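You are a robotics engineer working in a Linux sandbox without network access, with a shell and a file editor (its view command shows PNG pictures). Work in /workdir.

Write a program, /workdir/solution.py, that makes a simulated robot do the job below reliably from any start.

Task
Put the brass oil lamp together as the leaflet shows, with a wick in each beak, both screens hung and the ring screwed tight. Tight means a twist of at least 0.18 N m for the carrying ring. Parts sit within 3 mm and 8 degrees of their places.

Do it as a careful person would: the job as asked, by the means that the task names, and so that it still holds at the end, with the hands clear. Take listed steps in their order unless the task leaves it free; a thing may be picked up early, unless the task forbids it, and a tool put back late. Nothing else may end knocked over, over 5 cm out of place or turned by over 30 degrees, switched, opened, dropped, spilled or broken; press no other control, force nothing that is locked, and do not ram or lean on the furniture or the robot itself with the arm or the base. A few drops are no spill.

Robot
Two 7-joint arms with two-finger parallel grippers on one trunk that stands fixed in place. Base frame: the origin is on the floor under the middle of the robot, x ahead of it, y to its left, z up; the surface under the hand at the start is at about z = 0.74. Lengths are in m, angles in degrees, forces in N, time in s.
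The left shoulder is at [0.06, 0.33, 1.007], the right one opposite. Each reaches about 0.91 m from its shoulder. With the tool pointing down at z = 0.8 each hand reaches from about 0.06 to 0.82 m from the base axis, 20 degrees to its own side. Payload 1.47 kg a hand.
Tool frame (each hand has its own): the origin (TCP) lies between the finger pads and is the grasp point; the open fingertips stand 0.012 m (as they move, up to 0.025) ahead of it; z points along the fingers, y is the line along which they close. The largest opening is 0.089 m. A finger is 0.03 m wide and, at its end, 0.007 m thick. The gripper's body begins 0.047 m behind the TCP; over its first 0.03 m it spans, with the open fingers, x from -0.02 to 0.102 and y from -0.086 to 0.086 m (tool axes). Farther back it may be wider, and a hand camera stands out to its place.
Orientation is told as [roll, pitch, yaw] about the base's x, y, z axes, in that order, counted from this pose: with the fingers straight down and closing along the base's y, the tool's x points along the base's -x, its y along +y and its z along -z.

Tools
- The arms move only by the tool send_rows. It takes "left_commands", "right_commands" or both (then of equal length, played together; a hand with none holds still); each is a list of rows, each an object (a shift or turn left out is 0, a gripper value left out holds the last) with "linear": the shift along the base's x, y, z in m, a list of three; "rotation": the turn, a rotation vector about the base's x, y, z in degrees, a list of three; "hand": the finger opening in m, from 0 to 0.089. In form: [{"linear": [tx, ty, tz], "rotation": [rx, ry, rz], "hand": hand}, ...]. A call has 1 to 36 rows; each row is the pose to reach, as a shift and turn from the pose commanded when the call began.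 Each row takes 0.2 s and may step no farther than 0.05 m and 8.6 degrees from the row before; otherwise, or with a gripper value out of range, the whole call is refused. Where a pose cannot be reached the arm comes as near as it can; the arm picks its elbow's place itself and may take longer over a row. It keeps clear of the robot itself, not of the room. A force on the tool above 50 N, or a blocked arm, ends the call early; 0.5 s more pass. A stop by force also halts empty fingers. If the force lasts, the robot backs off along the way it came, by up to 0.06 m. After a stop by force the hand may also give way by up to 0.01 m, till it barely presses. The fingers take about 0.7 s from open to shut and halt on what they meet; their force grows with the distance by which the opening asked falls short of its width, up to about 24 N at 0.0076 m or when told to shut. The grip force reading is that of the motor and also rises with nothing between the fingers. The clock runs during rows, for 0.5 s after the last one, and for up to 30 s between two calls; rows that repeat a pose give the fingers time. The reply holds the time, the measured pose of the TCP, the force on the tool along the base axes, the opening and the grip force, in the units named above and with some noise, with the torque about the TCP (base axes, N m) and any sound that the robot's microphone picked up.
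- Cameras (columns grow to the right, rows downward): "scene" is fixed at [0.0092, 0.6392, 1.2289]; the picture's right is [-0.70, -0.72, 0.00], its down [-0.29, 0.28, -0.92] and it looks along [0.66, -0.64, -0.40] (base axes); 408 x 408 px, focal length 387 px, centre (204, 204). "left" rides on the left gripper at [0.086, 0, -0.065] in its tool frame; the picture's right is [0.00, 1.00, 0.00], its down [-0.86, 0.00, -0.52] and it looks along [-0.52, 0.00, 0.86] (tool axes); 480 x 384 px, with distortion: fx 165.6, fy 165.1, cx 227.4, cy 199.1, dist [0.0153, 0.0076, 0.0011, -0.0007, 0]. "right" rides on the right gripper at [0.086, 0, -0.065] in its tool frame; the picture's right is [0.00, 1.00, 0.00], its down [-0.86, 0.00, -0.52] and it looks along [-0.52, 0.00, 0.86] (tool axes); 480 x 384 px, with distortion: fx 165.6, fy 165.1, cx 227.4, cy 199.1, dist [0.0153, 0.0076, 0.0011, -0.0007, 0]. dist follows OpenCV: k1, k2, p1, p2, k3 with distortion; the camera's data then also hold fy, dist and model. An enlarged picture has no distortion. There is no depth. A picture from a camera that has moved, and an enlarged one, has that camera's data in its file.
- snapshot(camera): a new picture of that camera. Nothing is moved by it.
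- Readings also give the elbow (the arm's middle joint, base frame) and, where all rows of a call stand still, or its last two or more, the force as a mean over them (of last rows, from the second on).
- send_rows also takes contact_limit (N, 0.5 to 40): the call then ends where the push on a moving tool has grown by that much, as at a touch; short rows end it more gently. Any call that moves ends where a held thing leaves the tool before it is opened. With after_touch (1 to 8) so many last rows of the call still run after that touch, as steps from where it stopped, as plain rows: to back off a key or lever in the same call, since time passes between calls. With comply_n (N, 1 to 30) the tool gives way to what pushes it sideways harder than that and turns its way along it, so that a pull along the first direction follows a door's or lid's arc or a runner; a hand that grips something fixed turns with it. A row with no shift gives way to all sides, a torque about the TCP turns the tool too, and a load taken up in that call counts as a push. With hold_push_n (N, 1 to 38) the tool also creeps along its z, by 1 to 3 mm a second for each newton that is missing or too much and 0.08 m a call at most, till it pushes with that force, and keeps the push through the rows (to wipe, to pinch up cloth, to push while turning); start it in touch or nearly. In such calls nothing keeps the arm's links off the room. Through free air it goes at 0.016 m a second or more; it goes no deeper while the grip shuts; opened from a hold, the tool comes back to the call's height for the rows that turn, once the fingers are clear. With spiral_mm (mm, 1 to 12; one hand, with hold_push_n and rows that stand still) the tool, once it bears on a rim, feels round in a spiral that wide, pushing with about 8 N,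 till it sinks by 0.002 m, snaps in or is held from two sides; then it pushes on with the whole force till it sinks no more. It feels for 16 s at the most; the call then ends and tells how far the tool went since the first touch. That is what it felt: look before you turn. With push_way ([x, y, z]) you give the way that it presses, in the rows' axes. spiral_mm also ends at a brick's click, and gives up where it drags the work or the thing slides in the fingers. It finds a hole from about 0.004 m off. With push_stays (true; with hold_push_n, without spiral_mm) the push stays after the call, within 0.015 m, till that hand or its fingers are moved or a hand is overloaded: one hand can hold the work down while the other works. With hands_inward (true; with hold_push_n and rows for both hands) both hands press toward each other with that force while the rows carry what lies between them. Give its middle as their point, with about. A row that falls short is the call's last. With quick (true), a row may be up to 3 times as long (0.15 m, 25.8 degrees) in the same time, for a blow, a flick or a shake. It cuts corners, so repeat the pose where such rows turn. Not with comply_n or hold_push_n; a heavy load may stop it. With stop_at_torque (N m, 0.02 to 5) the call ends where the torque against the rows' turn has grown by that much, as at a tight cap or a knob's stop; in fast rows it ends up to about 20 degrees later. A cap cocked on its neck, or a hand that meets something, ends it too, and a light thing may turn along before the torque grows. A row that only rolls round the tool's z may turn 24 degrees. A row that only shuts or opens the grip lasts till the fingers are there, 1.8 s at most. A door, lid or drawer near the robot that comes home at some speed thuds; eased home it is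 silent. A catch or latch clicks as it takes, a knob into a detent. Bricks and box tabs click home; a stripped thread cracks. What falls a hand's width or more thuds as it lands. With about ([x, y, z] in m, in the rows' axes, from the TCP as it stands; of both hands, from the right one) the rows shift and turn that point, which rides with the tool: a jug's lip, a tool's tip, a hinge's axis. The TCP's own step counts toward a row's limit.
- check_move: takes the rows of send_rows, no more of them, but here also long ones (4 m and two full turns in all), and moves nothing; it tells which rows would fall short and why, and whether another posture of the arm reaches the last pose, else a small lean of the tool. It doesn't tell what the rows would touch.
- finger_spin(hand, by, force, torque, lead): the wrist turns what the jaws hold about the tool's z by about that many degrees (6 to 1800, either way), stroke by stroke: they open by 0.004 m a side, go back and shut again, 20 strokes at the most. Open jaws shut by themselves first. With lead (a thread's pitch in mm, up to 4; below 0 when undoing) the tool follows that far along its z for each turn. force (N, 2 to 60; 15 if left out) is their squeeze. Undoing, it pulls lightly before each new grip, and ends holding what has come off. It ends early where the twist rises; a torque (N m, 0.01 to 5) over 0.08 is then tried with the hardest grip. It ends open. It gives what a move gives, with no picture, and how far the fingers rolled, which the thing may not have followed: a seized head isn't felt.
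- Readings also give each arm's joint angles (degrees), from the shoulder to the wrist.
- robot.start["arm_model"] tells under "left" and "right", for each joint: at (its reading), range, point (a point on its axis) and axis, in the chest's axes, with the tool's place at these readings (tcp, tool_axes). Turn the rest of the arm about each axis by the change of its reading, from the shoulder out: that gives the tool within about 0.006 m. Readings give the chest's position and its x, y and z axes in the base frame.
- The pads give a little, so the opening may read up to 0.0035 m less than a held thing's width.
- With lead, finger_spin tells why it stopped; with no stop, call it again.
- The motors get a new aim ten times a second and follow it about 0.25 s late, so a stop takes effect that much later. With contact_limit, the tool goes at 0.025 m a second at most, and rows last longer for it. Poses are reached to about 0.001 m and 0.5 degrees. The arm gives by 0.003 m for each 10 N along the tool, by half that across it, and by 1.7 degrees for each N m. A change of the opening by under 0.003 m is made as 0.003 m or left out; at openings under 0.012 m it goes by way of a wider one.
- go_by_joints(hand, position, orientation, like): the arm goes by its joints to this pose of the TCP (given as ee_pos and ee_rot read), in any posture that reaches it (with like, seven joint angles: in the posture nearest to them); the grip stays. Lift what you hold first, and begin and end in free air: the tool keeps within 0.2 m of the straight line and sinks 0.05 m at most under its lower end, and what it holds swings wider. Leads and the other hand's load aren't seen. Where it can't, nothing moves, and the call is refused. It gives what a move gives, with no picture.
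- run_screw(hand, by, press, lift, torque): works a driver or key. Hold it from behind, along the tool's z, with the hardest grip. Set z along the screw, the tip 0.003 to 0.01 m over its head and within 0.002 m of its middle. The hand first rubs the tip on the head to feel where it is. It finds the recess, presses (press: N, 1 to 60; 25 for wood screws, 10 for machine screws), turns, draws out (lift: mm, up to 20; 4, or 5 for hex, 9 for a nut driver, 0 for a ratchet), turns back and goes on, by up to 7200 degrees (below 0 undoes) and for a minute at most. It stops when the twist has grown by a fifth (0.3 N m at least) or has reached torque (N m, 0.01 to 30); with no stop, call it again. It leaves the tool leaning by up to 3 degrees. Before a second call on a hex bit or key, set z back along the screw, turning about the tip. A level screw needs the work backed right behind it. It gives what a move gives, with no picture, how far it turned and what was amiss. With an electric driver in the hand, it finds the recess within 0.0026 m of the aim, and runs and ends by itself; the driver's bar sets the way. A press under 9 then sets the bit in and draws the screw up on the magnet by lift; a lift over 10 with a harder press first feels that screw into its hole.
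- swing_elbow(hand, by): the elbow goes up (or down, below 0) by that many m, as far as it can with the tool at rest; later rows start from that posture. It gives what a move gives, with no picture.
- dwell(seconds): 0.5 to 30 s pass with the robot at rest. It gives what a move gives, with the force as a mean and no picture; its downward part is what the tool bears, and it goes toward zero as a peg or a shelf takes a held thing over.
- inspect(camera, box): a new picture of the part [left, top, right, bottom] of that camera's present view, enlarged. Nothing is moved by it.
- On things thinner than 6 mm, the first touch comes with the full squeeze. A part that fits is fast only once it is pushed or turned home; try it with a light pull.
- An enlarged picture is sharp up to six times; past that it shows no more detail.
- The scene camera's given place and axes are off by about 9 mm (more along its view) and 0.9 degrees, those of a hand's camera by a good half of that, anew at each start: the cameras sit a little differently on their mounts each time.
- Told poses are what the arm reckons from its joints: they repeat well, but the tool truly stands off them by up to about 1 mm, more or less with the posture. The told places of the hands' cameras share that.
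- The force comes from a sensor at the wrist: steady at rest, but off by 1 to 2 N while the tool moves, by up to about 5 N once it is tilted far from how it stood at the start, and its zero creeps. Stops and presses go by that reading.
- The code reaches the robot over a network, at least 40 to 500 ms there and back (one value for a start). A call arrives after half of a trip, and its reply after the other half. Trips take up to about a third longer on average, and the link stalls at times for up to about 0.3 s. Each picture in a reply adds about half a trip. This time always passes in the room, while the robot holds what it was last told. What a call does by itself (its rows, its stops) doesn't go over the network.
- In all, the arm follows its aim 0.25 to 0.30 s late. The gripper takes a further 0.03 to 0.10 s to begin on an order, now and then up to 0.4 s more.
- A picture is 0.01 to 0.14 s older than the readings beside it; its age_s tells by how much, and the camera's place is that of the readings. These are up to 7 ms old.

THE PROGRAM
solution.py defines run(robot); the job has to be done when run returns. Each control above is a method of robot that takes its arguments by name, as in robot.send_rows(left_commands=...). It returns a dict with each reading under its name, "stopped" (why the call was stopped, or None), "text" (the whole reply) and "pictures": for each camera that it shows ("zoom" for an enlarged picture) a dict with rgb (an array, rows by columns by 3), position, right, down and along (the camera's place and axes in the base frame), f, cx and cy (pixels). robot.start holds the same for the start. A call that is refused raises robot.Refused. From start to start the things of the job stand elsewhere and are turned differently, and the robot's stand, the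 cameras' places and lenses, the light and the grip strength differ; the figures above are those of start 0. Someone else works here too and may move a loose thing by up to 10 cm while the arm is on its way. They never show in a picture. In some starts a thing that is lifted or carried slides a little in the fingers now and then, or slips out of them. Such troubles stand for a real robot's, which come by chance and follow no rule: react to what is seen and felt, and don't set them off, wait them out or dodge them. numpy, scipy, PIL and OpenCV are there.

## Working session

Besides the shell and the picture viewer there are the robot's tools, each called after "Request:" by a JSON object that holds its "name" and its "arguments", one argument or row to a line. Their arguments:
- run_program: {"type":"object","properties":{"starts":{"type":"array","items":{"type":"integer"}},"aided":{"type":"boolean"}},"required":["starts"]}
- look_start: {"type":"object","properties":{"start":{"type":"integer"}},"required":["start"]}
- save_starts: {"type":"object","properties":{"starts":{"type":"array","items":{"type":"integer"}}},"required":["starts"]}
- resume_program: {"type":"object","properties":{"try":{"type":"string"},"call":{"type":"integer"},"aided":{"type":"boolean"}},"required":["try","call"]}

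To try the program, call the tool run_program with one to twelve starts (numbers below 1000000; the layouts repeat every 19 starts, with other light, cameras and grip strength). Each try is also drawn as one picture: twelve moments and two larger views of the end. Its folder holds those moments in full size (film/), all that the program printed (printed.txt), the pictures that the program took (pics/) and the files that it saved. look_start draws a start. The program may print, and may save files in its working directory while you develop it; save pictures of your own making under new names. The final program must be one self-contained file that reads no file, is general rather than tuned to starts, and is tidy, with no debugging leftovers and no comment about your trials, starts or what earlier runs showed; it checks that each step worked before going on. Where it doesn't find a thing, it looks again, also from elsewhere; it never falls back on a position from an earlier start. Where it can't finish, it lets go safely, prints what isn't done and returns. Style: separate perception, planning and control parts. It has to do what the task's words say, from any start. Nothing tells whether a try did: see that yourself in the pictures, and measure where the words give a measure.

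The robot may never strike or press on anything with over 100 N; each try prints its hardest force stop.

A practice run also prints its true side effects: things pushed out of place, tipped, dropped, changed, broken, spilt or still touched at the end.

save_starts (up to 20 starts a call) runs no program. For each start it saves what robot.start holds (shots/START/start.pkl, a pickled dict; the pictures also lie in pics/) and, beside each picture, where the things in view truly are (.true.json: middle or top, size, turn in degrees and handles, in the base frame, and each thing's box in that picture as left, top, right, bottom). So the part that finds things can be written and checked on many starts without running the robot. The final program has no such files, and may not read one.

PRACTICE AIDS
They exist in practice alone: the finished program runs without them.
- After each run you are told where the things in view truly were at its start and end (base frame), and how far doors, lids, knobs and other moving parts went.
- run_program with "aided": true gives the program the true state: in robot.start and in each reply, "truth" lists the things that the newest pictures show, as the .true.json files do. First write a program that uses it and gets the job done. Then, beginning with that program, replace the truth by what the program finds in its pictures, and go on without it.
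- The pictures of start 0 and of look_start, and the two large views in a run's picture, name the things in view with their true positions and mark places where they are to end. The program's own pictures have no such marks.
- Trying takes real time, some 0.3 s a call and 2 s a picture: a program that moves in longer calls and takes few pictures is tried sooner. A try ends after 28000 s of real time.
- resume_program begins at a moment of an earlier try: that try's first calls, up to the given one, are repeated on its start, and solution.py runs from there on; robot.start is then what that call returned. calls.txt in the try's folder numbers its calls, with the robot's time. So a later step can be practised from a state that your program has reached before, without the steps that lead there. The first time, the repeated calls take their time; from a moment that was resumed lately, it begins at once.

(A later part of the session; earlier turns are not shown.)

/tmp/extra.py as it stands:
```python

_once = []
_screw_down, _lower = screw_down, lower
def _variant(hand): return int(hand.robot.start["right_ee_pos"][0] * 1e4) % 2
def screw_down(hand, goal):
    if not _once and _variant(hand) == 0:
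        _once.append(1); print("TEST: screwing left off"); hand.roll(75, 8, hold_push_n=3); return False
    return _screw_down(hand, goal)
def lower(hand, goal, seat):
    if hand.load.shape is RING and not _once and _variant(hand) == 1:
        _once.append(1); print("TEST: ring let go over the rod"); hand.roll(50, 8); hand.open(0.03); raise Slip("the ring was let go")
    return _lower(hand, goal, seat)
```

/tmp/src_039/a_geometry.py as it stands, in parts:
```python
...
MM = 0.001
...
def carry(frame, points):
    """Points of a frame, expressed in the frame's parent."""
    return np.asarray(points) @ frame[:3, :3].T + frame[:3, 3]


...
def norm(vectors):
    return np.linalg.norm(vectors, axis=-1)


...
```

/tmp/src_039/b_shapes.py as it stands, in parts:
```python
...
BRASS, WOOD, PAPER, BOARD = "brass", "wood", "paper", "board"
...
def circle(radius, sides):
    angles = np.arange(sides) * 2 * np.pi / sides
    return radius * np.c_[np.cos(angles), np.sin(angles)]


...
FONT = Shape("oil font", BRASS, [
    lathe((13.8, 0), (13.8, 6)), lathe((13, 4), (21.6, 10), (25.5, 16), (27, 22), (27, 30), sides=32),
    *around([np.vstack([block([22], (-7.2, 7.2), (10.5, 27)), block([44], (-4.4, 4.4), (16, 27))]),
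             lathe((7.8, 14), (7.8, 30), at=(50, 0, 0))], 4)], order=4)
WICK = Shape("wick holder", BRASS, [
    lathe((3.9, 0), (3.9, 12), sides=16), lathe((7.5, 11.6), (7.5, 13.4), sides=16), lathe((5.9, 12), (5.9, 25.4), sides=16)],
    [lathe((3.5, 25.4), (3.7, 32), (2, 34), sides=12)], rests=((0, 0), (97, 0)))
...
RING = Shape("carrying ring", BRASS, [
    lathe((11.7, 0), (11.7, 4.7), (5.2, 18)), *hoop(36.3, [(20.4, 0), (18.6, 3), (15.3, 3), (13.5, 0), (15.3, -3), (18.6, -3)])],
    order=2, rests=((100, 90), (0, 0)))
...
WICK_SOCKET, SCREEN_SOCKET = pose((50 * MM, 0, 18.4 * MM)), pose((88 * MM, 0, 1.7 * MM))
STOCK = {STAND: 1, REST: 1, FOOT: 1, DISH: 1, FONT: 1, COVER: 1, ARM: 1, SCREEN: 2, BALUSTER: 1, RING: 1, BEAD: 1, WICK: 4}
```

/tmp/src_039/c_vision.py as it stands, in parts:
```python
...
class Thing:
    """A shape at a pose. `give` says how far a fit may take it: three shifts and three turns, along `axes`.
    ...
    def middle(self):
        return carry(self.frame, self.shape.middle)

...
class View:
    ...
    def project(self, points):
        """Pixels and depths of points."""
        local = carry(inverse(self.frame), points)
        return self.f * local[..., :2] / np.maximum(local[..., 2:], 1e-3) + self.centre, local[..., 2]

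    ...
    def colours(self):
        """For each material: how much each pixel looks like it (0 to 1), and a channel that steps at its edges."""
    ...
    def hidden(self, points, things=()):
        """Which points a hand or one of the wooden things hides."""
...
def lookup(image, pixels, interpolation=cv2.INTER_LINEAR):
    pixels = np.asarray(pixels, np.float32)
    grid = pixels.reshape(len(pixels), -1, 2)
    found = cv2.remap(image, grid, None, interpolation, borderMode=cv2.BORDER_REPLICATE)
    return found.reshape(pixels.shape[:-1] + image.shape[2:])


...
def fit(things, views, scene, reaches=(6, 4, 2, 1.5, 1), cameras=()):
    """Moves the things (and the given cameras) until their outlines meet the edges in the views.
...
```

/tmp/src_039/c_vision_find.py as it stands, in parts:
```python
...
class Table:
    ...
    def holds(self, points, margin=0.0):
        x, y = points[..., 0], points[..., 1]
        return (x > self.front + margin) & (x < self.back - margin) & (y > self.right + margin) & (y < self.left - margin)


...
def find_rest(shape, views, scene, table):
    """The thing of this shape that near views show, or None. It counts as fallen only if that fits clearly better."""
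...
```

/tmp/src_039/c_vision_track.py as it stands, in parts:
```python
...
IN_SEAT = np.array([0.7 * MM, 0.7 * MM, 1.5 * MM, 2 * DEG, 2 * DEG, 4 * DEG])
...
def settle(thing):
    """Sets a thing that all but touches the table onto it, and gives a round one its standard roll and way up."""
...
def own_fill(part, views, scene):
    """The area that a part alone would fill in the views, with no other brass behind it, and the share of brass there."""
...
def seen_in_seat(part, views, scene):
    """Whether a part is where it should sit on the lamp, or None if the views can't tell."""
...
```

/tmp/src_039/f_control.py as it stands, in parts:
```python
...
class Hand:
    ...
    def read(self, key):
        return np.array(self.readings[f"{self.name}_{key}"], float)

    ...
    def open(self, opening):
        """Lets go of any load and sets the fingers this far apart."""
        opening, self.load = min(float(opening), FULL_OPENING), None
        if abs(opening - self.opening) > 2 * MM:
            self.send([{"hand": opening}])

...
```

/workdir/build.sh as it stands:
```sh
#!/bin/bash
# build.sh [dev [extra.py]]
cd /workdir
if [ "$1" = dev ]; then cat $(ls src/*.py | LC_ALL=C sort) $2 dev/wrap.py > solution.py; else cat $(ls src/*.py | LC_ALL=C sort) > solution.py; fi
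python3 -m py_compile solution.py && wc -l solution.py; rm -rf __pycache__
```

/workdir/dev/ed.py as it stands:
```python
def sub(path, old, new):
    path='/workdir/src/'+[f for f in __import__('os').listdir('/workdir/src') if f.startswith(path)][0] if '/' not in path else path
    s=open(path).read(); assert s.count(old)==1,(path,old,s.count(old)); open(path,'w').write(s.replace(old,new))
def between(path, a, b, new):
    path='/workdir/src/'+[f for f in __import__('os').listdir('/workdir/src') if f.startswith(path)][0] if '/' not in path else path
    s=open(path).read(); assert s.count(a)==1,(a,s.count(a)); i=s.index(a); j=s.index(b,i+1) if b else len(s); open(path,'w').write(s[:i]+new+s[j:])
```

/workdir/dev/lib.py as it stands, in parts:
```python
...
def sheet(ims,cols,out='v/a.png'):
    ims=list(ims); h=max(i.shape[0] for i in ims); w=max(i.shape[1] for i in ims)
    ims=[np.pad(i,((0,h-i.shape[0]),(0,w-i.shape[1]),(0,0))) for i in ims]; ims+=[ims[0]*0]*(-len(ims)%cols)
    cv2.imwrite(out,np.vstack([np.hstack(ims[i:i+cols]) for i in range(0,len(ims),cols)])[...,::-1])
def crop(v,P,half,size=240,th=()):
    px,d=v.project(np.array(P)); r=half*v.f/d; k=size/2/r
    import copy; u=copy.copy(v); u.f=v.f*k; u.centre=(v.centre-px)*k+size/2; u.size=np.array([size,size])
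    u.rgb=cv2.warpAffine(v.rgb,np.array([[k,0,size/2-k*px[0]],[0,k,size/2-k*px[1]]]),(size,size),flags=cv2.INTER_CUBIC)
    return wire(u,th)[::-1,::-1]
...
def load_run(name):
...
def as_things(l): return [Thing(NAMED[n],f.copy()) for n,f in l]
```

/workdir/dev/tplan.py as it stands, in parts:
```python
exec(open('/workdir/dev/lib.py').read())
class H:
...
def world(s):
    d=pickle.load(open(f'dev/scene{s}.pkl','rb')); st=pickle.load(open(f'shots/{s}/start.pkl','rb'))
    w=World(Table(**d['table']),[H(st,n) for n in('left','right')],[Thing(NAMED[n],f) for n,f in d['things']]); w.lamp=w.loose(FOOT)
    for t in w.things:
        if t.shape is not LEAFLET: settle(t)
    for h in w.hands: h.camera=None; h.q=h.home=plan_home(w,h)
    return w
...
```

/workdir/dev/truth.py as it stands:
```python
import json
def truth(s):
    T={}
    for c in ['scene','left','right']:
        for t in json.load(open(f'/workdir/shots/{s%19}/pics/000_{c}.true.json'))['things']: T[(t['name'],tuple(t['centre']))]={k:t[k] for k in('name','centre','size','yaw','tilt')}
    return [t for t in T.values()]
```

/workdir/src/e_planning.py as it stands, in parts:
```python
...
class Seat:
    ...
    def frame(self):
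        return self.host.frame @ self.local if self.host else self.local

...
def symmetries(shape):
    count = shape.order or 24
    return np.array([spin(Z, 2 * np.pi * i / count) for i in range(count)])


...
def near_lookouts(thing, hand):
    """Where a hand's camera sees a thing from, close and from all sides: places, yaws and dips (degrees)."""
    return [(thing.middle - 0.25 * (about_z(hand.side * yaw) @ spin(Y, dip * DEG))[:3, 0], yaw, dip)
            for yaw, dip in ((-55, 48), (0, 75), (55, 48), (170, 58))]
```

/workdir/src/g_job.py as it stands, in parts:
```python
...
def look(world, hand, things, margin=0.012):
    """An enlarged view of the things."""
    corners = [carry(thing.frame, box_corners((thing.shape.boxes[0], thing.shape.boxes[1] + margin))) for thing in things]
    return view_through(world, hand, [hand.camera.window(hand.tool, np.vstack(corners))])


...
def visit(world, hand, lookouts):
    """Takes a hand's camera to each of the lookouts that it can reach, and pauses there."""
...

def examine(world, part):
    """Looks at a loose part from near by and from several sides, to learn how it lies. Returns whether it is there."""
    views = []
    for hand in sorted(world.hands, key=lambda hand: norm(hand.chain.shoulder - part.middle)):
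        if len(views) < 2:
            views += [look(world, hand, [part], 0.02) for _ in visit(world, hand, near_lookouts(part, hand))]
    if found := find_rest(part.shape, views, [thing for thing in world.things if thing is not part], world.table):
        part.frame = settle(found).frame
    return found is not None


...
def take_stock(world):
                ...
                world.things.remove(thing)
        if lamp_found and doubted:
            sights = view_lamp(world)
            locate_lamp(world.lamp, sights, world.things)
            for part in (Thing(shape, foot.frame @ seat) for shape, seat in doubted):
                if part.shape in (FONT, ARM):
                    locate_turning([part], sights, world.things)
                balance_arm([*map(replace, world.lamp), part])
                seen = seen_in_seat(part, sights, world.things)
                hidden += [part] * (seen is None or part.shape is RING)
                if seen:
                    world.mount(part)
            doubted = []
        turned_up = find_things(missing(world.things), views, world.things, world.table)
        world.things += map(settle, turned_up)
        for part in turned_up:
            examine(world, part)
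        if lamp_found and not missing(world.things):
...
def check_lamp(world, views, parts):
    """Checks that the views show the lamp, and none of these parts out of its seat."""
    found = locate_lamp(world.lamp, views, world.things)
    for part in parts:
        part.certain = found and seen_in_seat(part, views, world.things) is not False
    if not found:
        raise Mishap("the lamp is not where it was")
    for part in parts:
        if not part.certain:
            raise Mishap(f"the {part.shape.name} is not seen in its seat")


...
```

```bash
cd /workdir && export OMP_NUM_THREADS=1 OPENBLAS_NUM_THREADS=1 && cat > /tmp/t209.py <<'E'
exec(open('/workdir/dev/lib.py').read())
ims=[]
for run,k,pick in (('039_start209',91,0),('039_start208',30,-1)):
    d,view,cams=load_run(run); e=d['log'][k]; sc=as_things(e['after']); lamp=[sc[i] for i in e['lamp']]
    p=[t for t in lamp if t.shape is WICK][pick]
    for n,fr in zip(e['views'],e['corr']):
        v=view(n); v.told=fr; v.camera.correction=np.eye(4)
        print(run,n,v.hand,own_fill(p,[v],sc), v.f)
        ims.append(crop(v,p.middle,.03,300,[])); ims.append(crop(v,p.middle,.03,300,[p]))
        rgb=v.rgb; v.rgb=np.repeat((v.colours[BRASS][0]*255).astype(np.uint8)[...,None],3,2); ims.append(crop(v,p.middle,.03,300,lamp))
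sheet(ims,3)
E
python3 /tmp/t209.py
```

```text
039_start209 479 left (np.float64(1.9279180295451565e-05), np.float64(0.10757261514663696)) 483.8
039_start209 480 right (np.float64(4.08435838929673e-06), np.float64(1.0)) 531.7
039_start208 189 right (np.float64(4.081023723726795e-06), np.float64(0.0)) 341.8
039_start208 190 left (np.float64(7.628356236553425e-05), np.float64(0.9655507405598958)) 995.0
```

View /workdir/v/a.png

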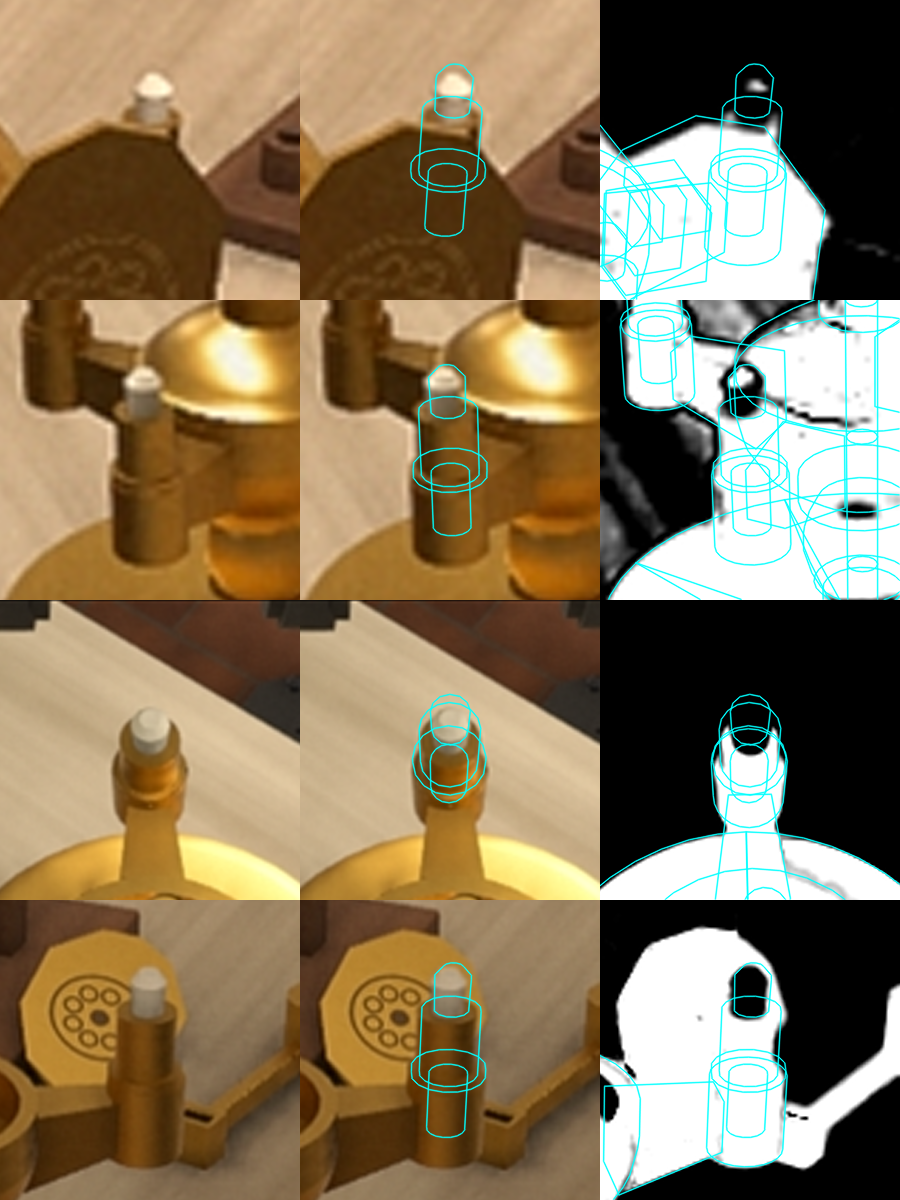

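```bash
cd /workdir && export OMP_NUM_THREADS=1 OPENBLAS_NUM_THREADS=1 && cat > /tmp/tcot.py <<'E'
exec(open('/workdir/dev/lib.py').read())
def cotton(wick,view):
    tip=carry(wick.frame,29.5*MM*Z); pixel,depth=view.project(tip); per=view.f*MM/max(depth,.05)
    if not view.holds(pixel,6*per) or view.hidden(tip[None])[0]: return None
    c=pixel+per*np.vstack([[0,0],circle(1,6),circle(2,12)])
    paper=view.colours[PAPER][0]
    inner=lookup(paper,c[:,None]+per*np.vstack([circle(.8,4),circle(2,8)])).mean(axis=1)
    outer=lookup(paper,c[:,None]+per*circle(7,12)).mean(axis=1)
    return float((inner-outer).max())
pos,neg=[],[]
for run in sorted(glob.glob('runs/039_*'))+sorted(glob.glob('runs/034_*')):
    d,view,cams=load_run(run[5:]); txt=open(run+'/log.txt').read()
    for k in map(int,re.findall(r'^LAMP#(\d+)',txt,re.M)):
        e=d['log'][k]
        if len(e['views'])!=2: continue
        sc=as_things(e['after']); lamp=[sc[i] for i in e['lamp']]; font=[t for t in lamp if t.shape is FONT]
        if not font or (len([t for t in lamp if t.shape is WICK])==4 and lamp[-1].shape not in (WICK,RING)): continue
        V=[]
        for n,fr in zip(e['views'],e['corr']):
            v=view(n); v.told=fr; v.camera.correction=np.eye(4); V.append(v)
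        for turn in symmetries(FONT):
            t=Thing(WICK,font[0].frame@turn@WICK_SOCKET); there=any(x.shape is WICK and norm(x.middle-t.middle)<.01 for x in lamp)
            s=[cotton(t,v) for v in V]
            if any(x is not None for x in s): (pos if there else neg).append((max(x for x in s if x is not None),sum(x is not None for x in s),run[5:],k,s,[crop(v,t.middle+.012*Z,.02,100) for v in V]))
pickle.dump((pos,neg),open('/tmp/cot.pkl','wb'))
for L in (pos,neg):
    for c in (1,2): print(len(L),c,np.histogram([x[0] for x in L if x[1]==c],bins=[-1,.05,.1,.2,.3,.4,.5,.6,.7,.8,.9,1.01])[0])
pos=sorted([p for p in pos if p[1]==2],key=lambda x:x[0]); neg.sort(key=lambda x:-x[0])
print([(round(x[0],2),x[2][-3:],x[3]) for x in pos[:18]]); print([(round(x[0],2),x[2][-3:],x[3]) for x in neg[:12]])
sheet([i for x in pos[:18]+neg[:12] for i in x[5]],12)
E
python3 /tmp/tcot.py
```

```text
423 1 [ 0  7  6 11 14  3  7  9 10  9  9]
423 2 [ 2  2 14 23 22 33 33 21 49 68 71]
241 1 [39  1  3  0  0  0  0  0  0  0  0]
241 2 [140  22  19   9   4   2   0   0   0   2   0]
[(0.0, '204', 68), (0.0, 't93', 100), (0.09, '209', 95), (0.1, 't85', 65), (0.11, 't76', 84), (0.12, 't80', 74), (0.12, 't74', 79), (0.13, '210', 71), (0.13, 't76', 83), (0.16, 't80', 75), (0.16, '209', 91), (0.16, '205', 85), (0.17, 't90', 42), (0.17, '210', 35), (0.18, 't93', 99), (0.18, 't90', 72), (0.2, '209', 90), (0.2, 't91', 39)]
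[(0.82, '209', 95), (0.8, '208', 42), (0.48, '200', 50), (0.45, '211', 40), (0.39, '205', 39), (0.33, '203', 67), (0.33, 't88', 22), (0.3, '200', 40), (0.27, '203', 62), (0.25, 't86', 50), (0.24, 't88', 22), (0.23, '211', 25)]
```

View /workdir/v/a.png

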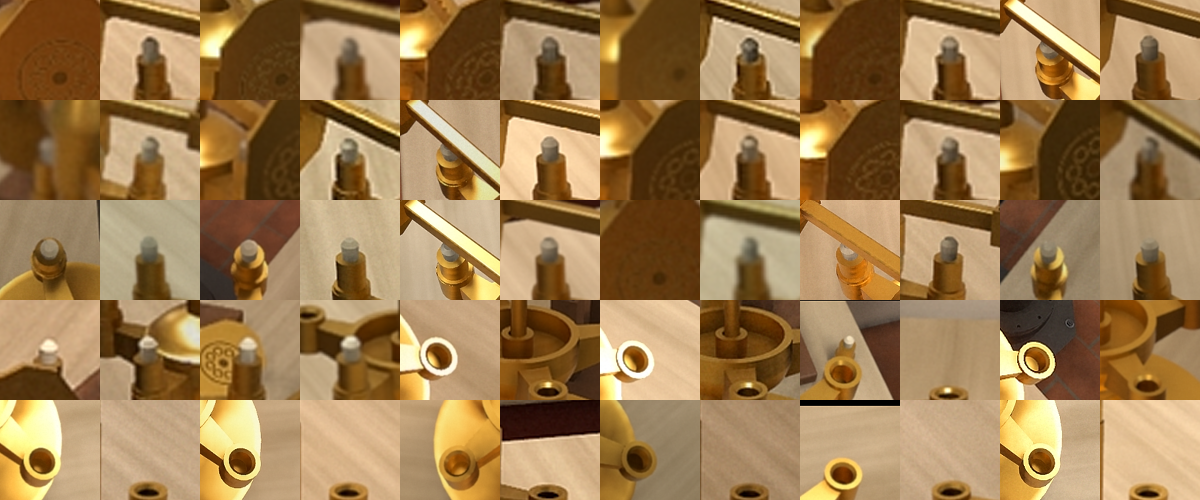

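```bash
cd /workdir && export OMP_NUM_THREADS=1 OPENBLAS_NUM_THREADS=1 && cat > /tmp/tsur.py <<'E'
exec(open('/workdir/dev/lib.py').read())
for run in sorted(glob.glob('runs/039_*'))+sorted(glob.glob('runs/036_*')):
    txt=open(run+'/log.txt').read()
    if 'TAKE_STOCK' not in txt: continue
    d,view,cams=load_run(run[5:]); done=0
    for m in re.finditer(r'^TAKE_STOCK.*?^STOCK missing',txt,re.M|re.S):
        ns=[int(x) for x in re.findall(r'^  (\d+) t\d+ . zoom \[222, 70',m.group(0),re.M)]
        sc=as_things(d['views'][ns[-1]]['things']); font=[t for t in sc if t.shape is FONT and t.middle[2]>.85]
        if not font or done>1: continue
        done+=1; V=[view(n) for n in ns]; out=[]
        seats=[Thing(WICK,font[0].frame@turn@WICK_SOCKET) for turn in symmetries(FONT)]
        for t in seats:
            there=[x for x in sc if x.shape is WICK and norm(x.middle-t.middle)<.01]; s2=[x for x in sc if x not in there]
            tr=Thing(WICK,t.frame,IN_SEAT); fit([tr],V,s2,(3,2.5,2,1.5,1)); a,sh=own_fill(t,V,s2)
            out.append(f"{'IN ' if there else 'out'} {seen_in_seat(t,V,s2)} s{tr.support:.2f}/{tr.seen} a{a*1e6:.0f} {sh:.2f}")
        print(run[5:],len(V),' | '.join(out),flush=True)
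E
python3 /tmp/tsur.py
```

```text
039_start201 8 IN  None s0.84/9 a1 1.00 | out None s0.00/0 a0 0.00 | IN  None s0.99/13 a20 0.19 | IN  True s0.92/23 a42 0.72
039_start207 8 IN  None s0.76/8 a6 0.31 | IN  None s1.00/5 a7 0.98 | IN  None s0.79/11 a8 0.60 | out False s0.12/24 a18 0.00
039_start207 8 IN  None s0.85/19 a4 0.66 | IN  None s0.00/0 a2 0.62 | IN  None s0.83/12 a6 0.82 | out False s0.16/19 a19 0.00
039_start208 8 out None s0.71/24 a6 0.00 | out None s0.12/8 a4 0.00 | IN  None s0.67/15 a11 0.30 | out False s0.03/38 a12 0.00
039_start208 8 IN  False s0.03/18 a2 0.00 | IN  None s0.00/9 a8 0.28 | IN  None s0.79/14 a13 0.65 | IN  None s0.62/26 a15 0.50
039_start209 22 IN  None s0.00/0 a0 0.00 | out None s0.80/16 a18 0.88 | IN  True s0.92/38 a46 0.95 | IN  True s0.68/36 a67 0.80
039_start209 22 IN  None s0.00/0 a0 0.00 | out True s0.75/20 a24 0.90 | IN  True s0.89/41 a60 0.89 | IN  True s0.66/34 a66 0.77
039_start211 8 IN  True s0.64/27 a93 0.72 | IN  None s0.00/0 a0 0.00 | IN  True s0.89/42 a128 0.87 | IN  True s0.51/46 a115 0.73
036_start100 8 IN  True s0.78/33 a43 0.92 | IN  True s1.00/27 a92 0.95 | IN  None s0.94/8 a7 1.00 | IN  None s0.82/9 a2 1.00
036_start100 8 IN  True s0.80/33 a42 0.92 | IN  True s1.00/24 a80 0.96 | IN  None s0.80/8 a4 0.67 | IN  None s1.00/9 a4 0.81
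036_start101 8 IN  True s0.68/33 a111 0.82 | IN  None s0.85/13 a10 1.00 | IN  None s0.00/0 a0 0.00 | IN  None s1.00/5 a8 1.00
036_start101 8 IN  True s0.74/29 a96 0.90 | IN  None s0.83/12 a12 0.83 | IN  None s0.00/0 a0 0.00 | IN  None s0.86/7 a9 1.00
036_start102 8 IN  True s0.69/29 a81 0.77 | out False s0.46/13 a61 0.00 | out False s0.25/34 a90 0.01 | out False s0.21/33 a106 0.03
036_start102 24 out False s0.28/71 a117 0.00 | IN  True s0.81/31 a53 0.77 | IN  True s0.74/73 a155 0.84 | IN  True s0.94/51 a102 0.91
036_start103 8 out None s0.00/0 a0 0.00 | IN  None s0.92/12 a9 0.13 | out False s0.23/22 a21 0.00 | out None s0.40/11 a2 0.00
036_start103 8 out None s0.00/0 a0 0.00 | IN  None s0.92/12 a11 0.11 | out False s0.21/24 a26 0.00 | IN  None s0.75/8 a2 1.00
036_start105 8 out False s0.29/38 a99 0.00 | out False s0.23/22 a69 0.00 | out False s0.27/41 a107 0.00 | out False s0.27/26 a74 0.00
036_start105 8 out False s0.30/40 a97 0.00 | out False s0.26/23 a86 0.00 | out False s0.20/41 a101 0.00 | IN  True s0.94/27 a78 0.91
036_start106 8 out None s0.22/9 a0 0.00 | out None s0.00/0 a0 0.00 | out False s0.33/15 a16 0.00 | out False s0.30/20 a32 0.00
036_start106 8 out None s0.12/8 a3 0.00 | IN  None s0.00/0 a0 0.00 | out False s0.20/15 a11 0.00 | out False s0.20/20 a33 0.00
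036_start95 8 IN  None s0.10/10 a5 0.10 | out None s0.00/0 a0 0.00 | IN  False s0.31/13 a16 0.18 | out False s0.15/27 a59 0.00
036_start95 22 IN  True s0.73/75 a112 0.73 | IN  True s0.76/21 a55 0.63 | IN  True s0.69/23 a21 0.85 | IN  True s0.81/63 a53 0.79
036_start96 8 out False s0.30/30 a83 0.00 | out None s0.00/0 a0 0.00 | out None s0.00/0 a0 0.00 | IN  True s0.70/27 a106 0.69
036_start96 8 IN  True s0.78/24 a88 0.71 | IN  None s0.00/0 a0 0.00 | IN  None s0.00/0 a0 0.00 | IN  False s0.08/25 a102 0.53
036_start98 8 IN  None s0.55/8 a2 0.00 | IN  None s0.00/0 a0 0.00 | IN  None s0.83/12 a7 0.81 | IN  True s0.87/18 a23 0.65
036_start98 8 IN  None s0.56/9 a2 0.00 | IN  None s0.00/0 a0 0.00 | IN  None s0.82/11 a10 0.68 | IN  None s0.89/15 a16 0.94
036_start99 8 IN  True s0.80/25 a86 0.85 | out None s0.00/0 a0 0.00 | IN  None s0.00/0 a0 0.00 | out False s0.17/23 a75 0.00
036_start99 8 IN  True s0.76/33 a84 0.90 | out None s0.00/0 a0 0.00 | IN  None s0.00/0 a0 0.00 | out False s0.17/24 a75 0.00
```

```bash
cd /workdir && cat > /tmp/e.py <<'E'
exec(open('/workdir/dev/ed.py').read())
sub('g_','''def examine(world, part):
    """Looks at a loose part from near by and from several sides, to learn how it lies. Returns whether it is there."""
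    views = []
    for hand in sorted(world.hands, key=lambda hand: norm(hand.chain.shoulder - part.middle)):
        if len(views) < 2:
            views += [look(world, hand, [part], 0.02) for _ in visit(world, hand, near_lookouts(part, hand))]
    if found := find_rest(part.shape, views, [thing for thing in world.things if thing is not part], world.table):
        part.frame = settle(found).frame
    return found is not None
''','''def look_around(world, part):
    """Views of a part from near by and from several sides."""
    views = []
    for hand in sorted(world.hands, key=lambda hand: norm(hand.chain.shoulder - part.middle)):
        if len(views) < 2:
            views += [look(world, hand, [part], 0.02) for _ in visit(world, hand, near_lookouts(part, hand))]
    return views


def examine(world, part):
    """Looks closely at a loose part, to learn how it lies. Returns whether it is there."""
    others = [thing for thing in world.things if thing is not part]
    if found := find_rest(part.shape, look_around(world, part), others, world.table):
        part.frame = settle(found).frame
    return found is not None


def in_seat(world, part, views):
    """Whether a part sits on the lamp, or None if that is hidden. If the views deny it, it gets a closer look."""
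    seen = seen_in_seat(part, views, world.things)
    return bool(seen_in_seat(part, look_around(world, part), world.things)) if seen is False else seen
''')
sub('g_','''                seen = seen_in_seat(part, sights, world.things)
''','''                seen = in_seat(world, part, sights)
''')
sub('g_','''found and seen_in_seat(part, views, world.things) is not False''','''found and in_seat(world, part, views) is not False''')
E
python3 /tmp/e.py; ./build.sh dev
```

```text
2703 solution.py
```

Request:
{"name": "run_program", "arguments": {
  "starts": [207,208,209,226]
}}

```text
start 207: the program ran to its end; ended at 865 s after 480 calls; force stops 0; side effects: none; picture: runs/040_start207/film.png
truly, at the start (base frame, m): lamp foot middle [0.705, -0.174, 0.844], turned -59.0 degrees; lamp baluster middle [0.415, 0.179, 0.759], turned 129.0 degrees; drip dish middle [0.633, 0.062, 0.75], turned -10.0 degrees; brass bead middle [0.502, 0.274, 0.75], turned -178.0 degrees; oil font middle [0.465, 0.057, 0.755], turned -64.0 degrees; wick holder middle [0.437, -0.35, 0.759], turned -23.0 degrees; wick holder middle [0.502, -0.491, 0.757], turned 179.0 degrees; wick holder middle [0.368, -0.108, 0.757], turned -59.0 degrees; wick holder middle [0.461, -0.146, 0.757], turned -38.0 degrees; domed cover middle [0.578, 0.212, 0.753], turned 122.0 degrees; screen arm middle [0.668, -0.598, 0.751], turned -19.0 degrees; lamp screen middle [0.723, -0.417, 0.758], turned 71.0 degrees; lamp screen middle [0.626, -0.49, 0.746], turned 31.0 degrees; carrying ring middle [0.519, -0.274, 0.748], turned 129.0 degrees; wick stand middle [0.418, -0.365, 0.753], turned -82.0 degrees; screen rest middle [0.637, -0.35, 0.772], turned -90.0 degrees
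truly, at the end (base frame, m): lamp foot middle [0.432, 0.0, 0.844], turned -65.0 degrees; lamp baluster middle [0.432, -0.001, 0.799], turned 63.0 degrees; drip dish middle [0.432, -0.001, 0.828], turned 167.0 degrees; brass bead middle [0.431, 0.0, 0.848], turned -19.0 degrees; oil font middle [0.431, 0.0, 0.873], turned -50.0 degrees; wick holder middle [0.463, -0.038, 0.893], turned 54.0 degrees; wick holder middle [0.469, 0.033, 0.893], turned -109.0 degrees; wick holder middle [0.399, 0.039, 0.893], turned -11.0 degrees; wick holder middle [0.393, -0.031, 0.893], turned -31.0 degrees; domed cover middle [0.431, -0.001, 0.901], turned 88.0 degrees; screen arm middle [0.432, 0.0, 0.925], turned 130.0 degrees; lamp screen middle [0.381, 0.06, 0.916], turned 130.0 degrees; lamp screen middle [0.482, -0.06, 0.916], turned -50.0 degrees; carrying ring middle [0.432, 0.0, 0.965], turned -108.0 degrees; wick stand middle [0.418, -0.365, 0.753], turned -82.0 degrees
Trying again: the foot is not where it was.
The lamp is put together.

start 208: the program ran to its end; ended at 1187 s after 591 calls; force stops 0; side effects: none; picture: runs/040_start208/film.png
truly, at the start (base frame, m): lamp foot middle [0.609, -0.153, 0.844], turned -95.0 degrees; lamp baluster middle [0.496, -0.207, 0.759], turned -89.0 degrees; drip dish middle [0.514, 0.059, 0.75], turned -70.0 degrees; brass bead middle [0.481, -0.13, 0.75], turned -40.0 degrees; oil font middle [0.519, 0.304, 0.755], turned 51.0 degrees; wick holder middle [0.541, -0.522, 0.757], turned -167.0 degrees; wick holder middle [0.699, -0.392, 0.757], turned 23.0 degrees; wick holder middle [0.418, -0.193, 0.757], turned 53.0 degrees; wick holder middle [0.45, -0.227, 0.757], turned 166.0 degrees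; domed cover middle [0.797, 0.075, 0.753], turned 162.0 degrees; screen arm middle [0.515, -0.338, 0.751], turned 81.0 degrees; lamp screen middle [0.605, -0.587, 0.746], turned -4.0 degrees; lamp screen middle [0.58, -0.313, 0.747], turned 138.0 degrees; carrying ring middle [0.477, -0.592, 0.748], turned -31.0 degrees; wick stand middle [0.422, -0.4, 0.753], turned -90.0 degrees; screen rest middle [0.63, -0.324, 0.772], turned -88.0 degrees
truly, at the end (base frame, m): lamp foot middle [0.493, 0.0, 0.844], turned -105.0 degrees; lamp baluster middle [0.494, 0.0, 0.799], turned -141.0 degrees; drip dish middle [0.493, 0.0, 0.828], turned -67.0 degrees; brass bead middle [0.494, 0.0, 0.848], turned 112.0 degrees; oil font middle [0.494, 0.0, 0.873], turned 35.0 degrees; wick holder middle [0.453, -0.029, 0.893], turned -124.0 degrees; wick holder middle [0.535, 0.028, 0.893], turned 57.0 degrees; wick holder middle [0.465, 0.04, 0.893], turned 72.0 degrees; wick holder middle [0.522, -0.041, 0.893], turned 179.0 degrees; domed cover middle [0.493, 0.0, 0.901], turned 178.0 degrees; screen arm middle [0.493, 0.0, 0.925], turned 126.0 degrees; lamp screen middle [0.448, 0.064, 0.916], turned 126.0 degrees; lamp screen middle [0.538, -0.063, 0.916], turned -54.0 degrees; carrying ring middle [0.493, 0.0, 0.965], turned -23.0 degrees; wick stand middle [0.422, -0.4, 0.753], turned -90.0 degrees
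Trying again: the cover slipped out of the fingers.
Trying again: the carrying ring slipped out of the fingers.
The lamp is put together.

start 209: the program ran to its end; ended at 900 s after 440 calls; force stops 0; side effects: none; picture: runs/040_start209/film.png
truly, at the start (base frame, m): lamp foot middle [0.744, -0.048, 0.844], turned -88.0 degrees; lamp baluster middle [0.87, 0.082, 0.759], turned 124.0 degrees; drip dish middle [0.667, 0.102, 0.75], turned -98.0 degrees; brass bead middle [0.64, -0.112, 0.75], turned 13.0 degrees; oil font middle [0.484, 0.035, 0.755], turned 56.0 degrees; wick holder middle [0.618, -0.514, 0.757], turned -165.0 degrees; wick holder middle [0.728, -0.139, 0.757], turned -88.0 degrees; wick holder middle [0.444, -0.466, 0.747], turned 17.0 degrees; wick holder middle [0.761, -0.381, 0.757], turned -130.0 degrees; domed cover middle [0.618, 0.414, 0.753], turned -74.0 degrees; screen arm middle [0.661, -0.472, 0.751], turned 175.0 degrees; lamp screen middle [0.555, -0.11, 0.746], turned 170.0 degrees; lamp screen middle [0.541, -0.205, 0.746], turned 154.0 degrees; carrying ring middle [0.601, -0.318, 0.748], turned 21.0 degrees; wick stand middle [0.46, -0.34, 0.753], turned -99.0 degrees; screen rest middle [0.687, -0.3, 0.772], turned -90.0 degrees
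truly, at the end (base frame, m): lamp foot middle [0.466, 0.03, 0.844], turned -94.0 degrees; lamp baluster middle [0.466, 0.03, 0.799], turned -11.0 degrees; drip dish middle [0.466, 0.031, 0.828], turned 108.0 degrees; brass bead middle [0.466, 0.03, 0.848], turned 82.0 degrees; oil font middle [0.466, 0.031, 0.873], turned 128.0 degrees; wick holder middle [0.427, 0.0, 0.893], turned -115.0 degrees; wick holder middle [0.504, 0.062, 0.893], turned -67.0 degrees; wick holder middle [0.497, -0.008, 0.893], turned 151.0 degrees; wick holder middle [0.435, 0.07, 0.893], turned -17.0 degrees; domed cover middle [0.466, 0.03, 0.901], turned -129.0 degrees; screen arm middle [0.466, 0.03, 0.925], turned -52.0 degrees; lamp screen middle [0.418, 0.092, 0.916], turned 128.0 degrees; lamp screen middle [0.514, -0.031, 0.916], turned -52.0 degrees; carrying ring middle [0.466, 0.03, 0.965], turned -100.0 degrees; wick stand middle [0.46, -0.34, 0.753], turned -99.0 degrees
The lamp is put together.

start 226: the program ran to its end; ended at 880 s after 441 calls; force stops 0; side effects: none; picture: runs/040_start226/film.png
truly, at the start (base frame, m): lamp foot middle [0.705, -0.174, 0.844], turned -59.0 degrees; lamp baluster middle [0.415, 0.179, 0.759], turned 129.0 degrees; drip dish middle [0.633, 0.062, 0.75], turned -10.0 degrees; brass bead middle [0.502, 0.274, 0.75], turned -178.0 degrees; oil font middle [0.465, 0.057, 0.755], turned -64.0 degrees; wick holder middle [0.437, -0.35, 0.759], turned -23.0 degrees; wick holder middle [0.502, -0.491, 0.757], turned 179.0 degrees; wick holder middle [0.368, -0.108, 0.757], turned -59.0 degrees; wick holder middle [0.461, -0.146, 0.757], turned -38.0 degrees; domed cover middle [0.578, 0.212, 0.753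], turned 122.0 degrees; screen arm middle [0.668, -0.598, 0.751], turned -19.0 degrees; lamp screen middle [0.723, -0.417, 0.758], turned 71.0 degrees; lamp screen middle [0.626, -0.49, 0.746], turned 31.0 degrees; carrying ring middle [0.519, -0.274, 0.748], turned 129.0 degrees; wick stand middle [0.418, -0.365, 0.753], turned -82.0 degrees; screen rest middle [0.637, -0.35, 0.772], turned -90.0 degrees
truly, at the end (base frame, m): lamp foot middle [0.474, 0.0, 0.844], turned -50.0 degrees; lamp baluster middle [0.474, 0.0, 0.799], turned 62.0 degrees; drip dish middle [0.474, 0.0, 0.828], turned 165.0 degrees; brass bead middle [0.474, 0.001, 0.848], turned 103.0 degrees; oil font middle [0.474, 0.001, 0.873], turned -50.0 degrees; wick holder middle [0.506, -0.037, 0.893], turned 50.0 degrees; wick holder middle [0.436, -0.031, 0.893], turned -131.0 degrees; wick holder middle [0.443, 0.039, 0.893], turned -41.0 degrees; wick holder middle [0.512, 0.033, 0.893], turned -27.0 degrees; domed cover middle [0.475, 0.001, 0.901], turned 100.0 degrees; screen arm middle [0.474, 0.0, 0.925], turned -50.0 degrees; lamp screen middle [0.424, 0.06, 0.916], turned 130.0 degrees; lamp screen middle [0.524, -0.06, 0.916], turned -50.0 degrees; carrying ring middle [0.474, 0.0, 0.965], turned -101.0 degrees; wick stand middle [0.417, -0.365, 0.753], turned -81.0 degrees
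The lamp is put together.
```

View /workdir/runs/040_start226/film.png

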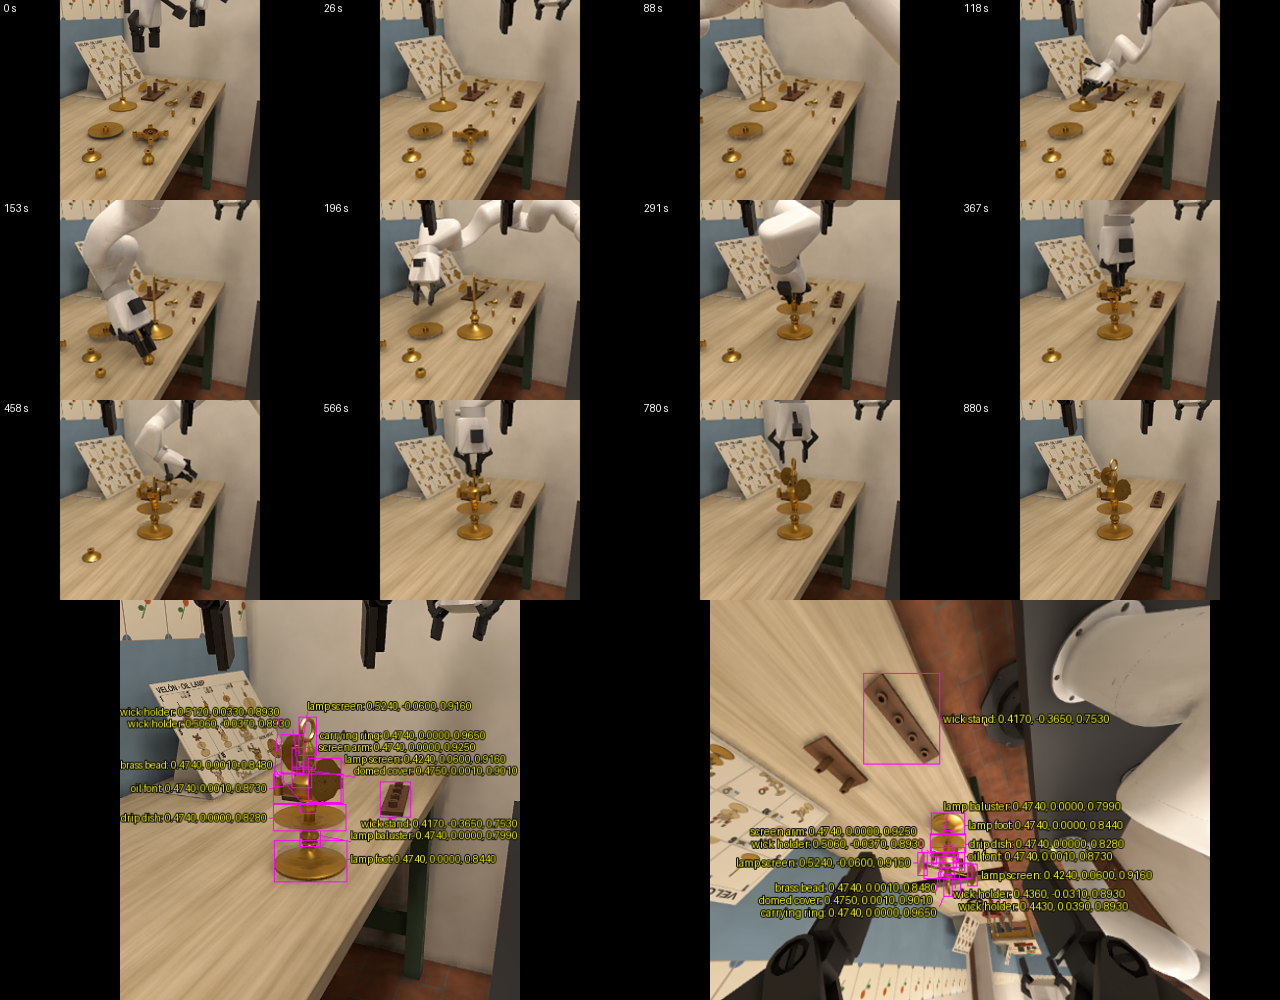

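```bash
cd /workdir; cp -r src /tmp/src_040; for r in 207 226; do grep -n -A14 "^REST" runs/040_start$r/log.txt | grep -v "zoom\|rivals" | cut -c1-170 | head -16; done; grep -c "SEATED.*False" runs/040*/log.txt; cat src/f_control.py
```

```text
runs/040_start207/log.txt:0
runs/040_start208/log.txt:0
runs/040_start209/log.txt:0
runs/040_start226/log.txt:0


# ======================================================================================
# Control: the hands
# ======================================================================================

MOST_ROWS = 36


class Mishap(Exception):
    """A step has not worked out."""


class Refusal(Mishap):
    """The robot has turned a call down, and nothing has moved."""


class Slip(Mishap):
    """A part has left the fingers."""


class Hand:
    """An arm with its gripper and its camera. Both hands share one dict of the newest readings."""

    def __init__(self, robot, name, readings):
        self.robot, self.name, self.readings = robot, name, readings
        self.side = 1 if name == "left" else -1
        chest = pose(readings["chest position"], Rotation.from_matrix(np.transpose(readings["chest axes"])).as_matrix())
        self.chain = Chain(readings["arm_model"][name], chest)
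        self.camera = Camera.of(readings["pictures"][name], self.tool)
        self.home = self.q
        self.load = self.grip = None

    def read(self, key):
        return np.array(self.readings[f"{self.name}_{key}"], float)

    @property
    def tool(self):
        return tool_pose(self.read("ee_pos"), self.read("ee_rot"))

    @property
    def q(self):
        return np.radians(self.read("joint angles"))

    @property
    def opening(self):
        return float(np.clip(self.read("finger_gap"), 0, FULL_OPENING))

    @property
    def torque(self):
        """The twist against a clockwise roll, in N m."""
        return -self.read("wrist_torque") @ self.tool[:3, 2]

    @property
    def boxes(self):
        """The gripper and its load as boxes in the tool's frame."""
        load = [(inverse(self.grip.tool) @ self.load.shape.boxes[0], self.load.shape.boxes[1])] if self.load else []
        return merged([hand_boxes(self.opening)] + load)

    def call(self, control, **arguments):
        """Runs one of the robot's controls and keeps track of the load. Returns why it stopped early, or None."""
        try:
            self.readings.update(control(**arguments))
        except self.robot.Refused as refusal:
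            raise Refusal(f"the {self.name} arm refused a move ({refusal})") from None
        if self.load:
            self.load.frame = self.tool @ inverse(self.grip.tool)
            if self.opening < 0.4 * self.grip.width or "left the tool" in (self.readings["stopped"] or ""):
                lost = self.load
                lost.frame = raised(lost.frame, TABLE_TOP - lost.cloud[:, 2].min())
                self.open(self.grip.width + SPARES[1][0])
                raise Slip(f"the {lost.shape.name} slipped out of the fingers")
        return self.readings["stopped"]

    def send(self, rows, **options):
        return self.call(self.robot.send_rows, **{f"{self.name}_commands": rows}, **options)

    def follow(self, way, **options):
        """Takes the tool through poses, one a row. Returns why it stopped early, or None."""
        for first in range(0, len(way), MOST_ROWS):
            start = self.tool
            rows = [{"linear": (frame - start)[:3, 3].tolist(), "rotation": np.degrees(turn_between(start, frame)).tolist()}
                    for frame in way[first:first + MOST_ROWS]]
            if stopped := self.send(rows, **options):
                return stopped
        return None

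    def move(self, *goals, stride=0.015):
        """Takes the tool through free air, straight from goal to goal."""
        way = [frame for a, b in zip((self.tool, *goals), goals) for frame in straight_way(a, b, stride, 5 * DEG)]
        if self.follow(way) or norm((self.tool - goals[-1])[:3, 3]) > 0.012:
            raise Mishap(f"the {self.name} hand did not get where it was sent")

    def feel(self, legs, limit):
        """Takes the tool along (goal, stride) legs until it meets something. Returns whether it did."""
        starts = [self.tool] + [goal for goal, _ in legs]
        way = [frame for start, (goal, stride) in zip(starts, legs) for frame in straight_way(start, goal, stride, 2 * DEG)]
        return bool(self.follow(way, contact_limit=limit))

    def wriggle(self, width):
        """Presses the load down while feeling about for the way in. Returns whether it has found one."""
        return bool(self.send([{}] * 2, hold_push_n=5, spiral_mm=width / MM, push_way=[0, 0, -1]))

    def roll(self, degrees, stride, **options):
        """Turns the tool about its own axis, clockwise as seen from behind. Returns why it stopped early, or None."""
        axis, count = self.tool[:3, 2], int(np.ceil(abs(degrees) / stride))
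        return self.send([{"rotation": (axis * degrees * (i + 1) / count).tolist()} for i in range(count)], **options)

    def swing(self, posture, splits=4):
        """Goes straight through joint space, in legs short enough for the robot to accept them."""
        way = joint_way(self.q, posture)
        tools = self.chain.forward(way)[0]
        places = tools[:, :3, 3]
        stray = norm(places - np.linspace(places[0], places[-1], len(places))).max()
        if stray < 0.12 and places[:, 2].min() > places[[0, -1], 2].min() - 0.03:
            with suppress(Refusal):
                if self.call(self.robot.go_by_joints, hand=self.name, position=places[-1].tolist(),
                             orientation=tool_angles(tools[-1]).tolist(), like=np.degrees(posture).tolist()):
                    raise Mishap(f"the {self.name} arm was stopped on its way")
                return
        if splits:
            self.swing((way[0] + posture) / 2, splits - 1)
            self.swing(posture, splits - 1)
        else:
            self.move(*tools[1:])

    def open(self, opening):
        """Lets go of any load and sets the fingers this far apart."""
        opening, self.load = min(float(opening), FULL_OPENING), None
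        if abs(opening - self.opening) > 2 * MM:
            self.send([{"hand": opening}])

    def grasp(self, part, grip):
        """Shuts the fingers on a part and checks that they hold it as meant."""
        self.send([{"hand": 0.0}])
        if not max(grip.width - 5 * MM, 0.4 * grip.width) < self.opening < grip.width + 4 * MM:
            raise Mishap(f"the fingers did not get hold of the {part.shape.name}")
        self.load, tool = part, inverse(part.frame) @ self.tool
        self.grip = replace(grip, tool=tool @ pose(carry(inverse(tool), grip.contact) * Y))

    def picture(self, window):
        self.call(self.robot.inspect, camera=self.name, box=[int(edge) for edge in window])
        return self.readings["pictures"]["zoom"]
```

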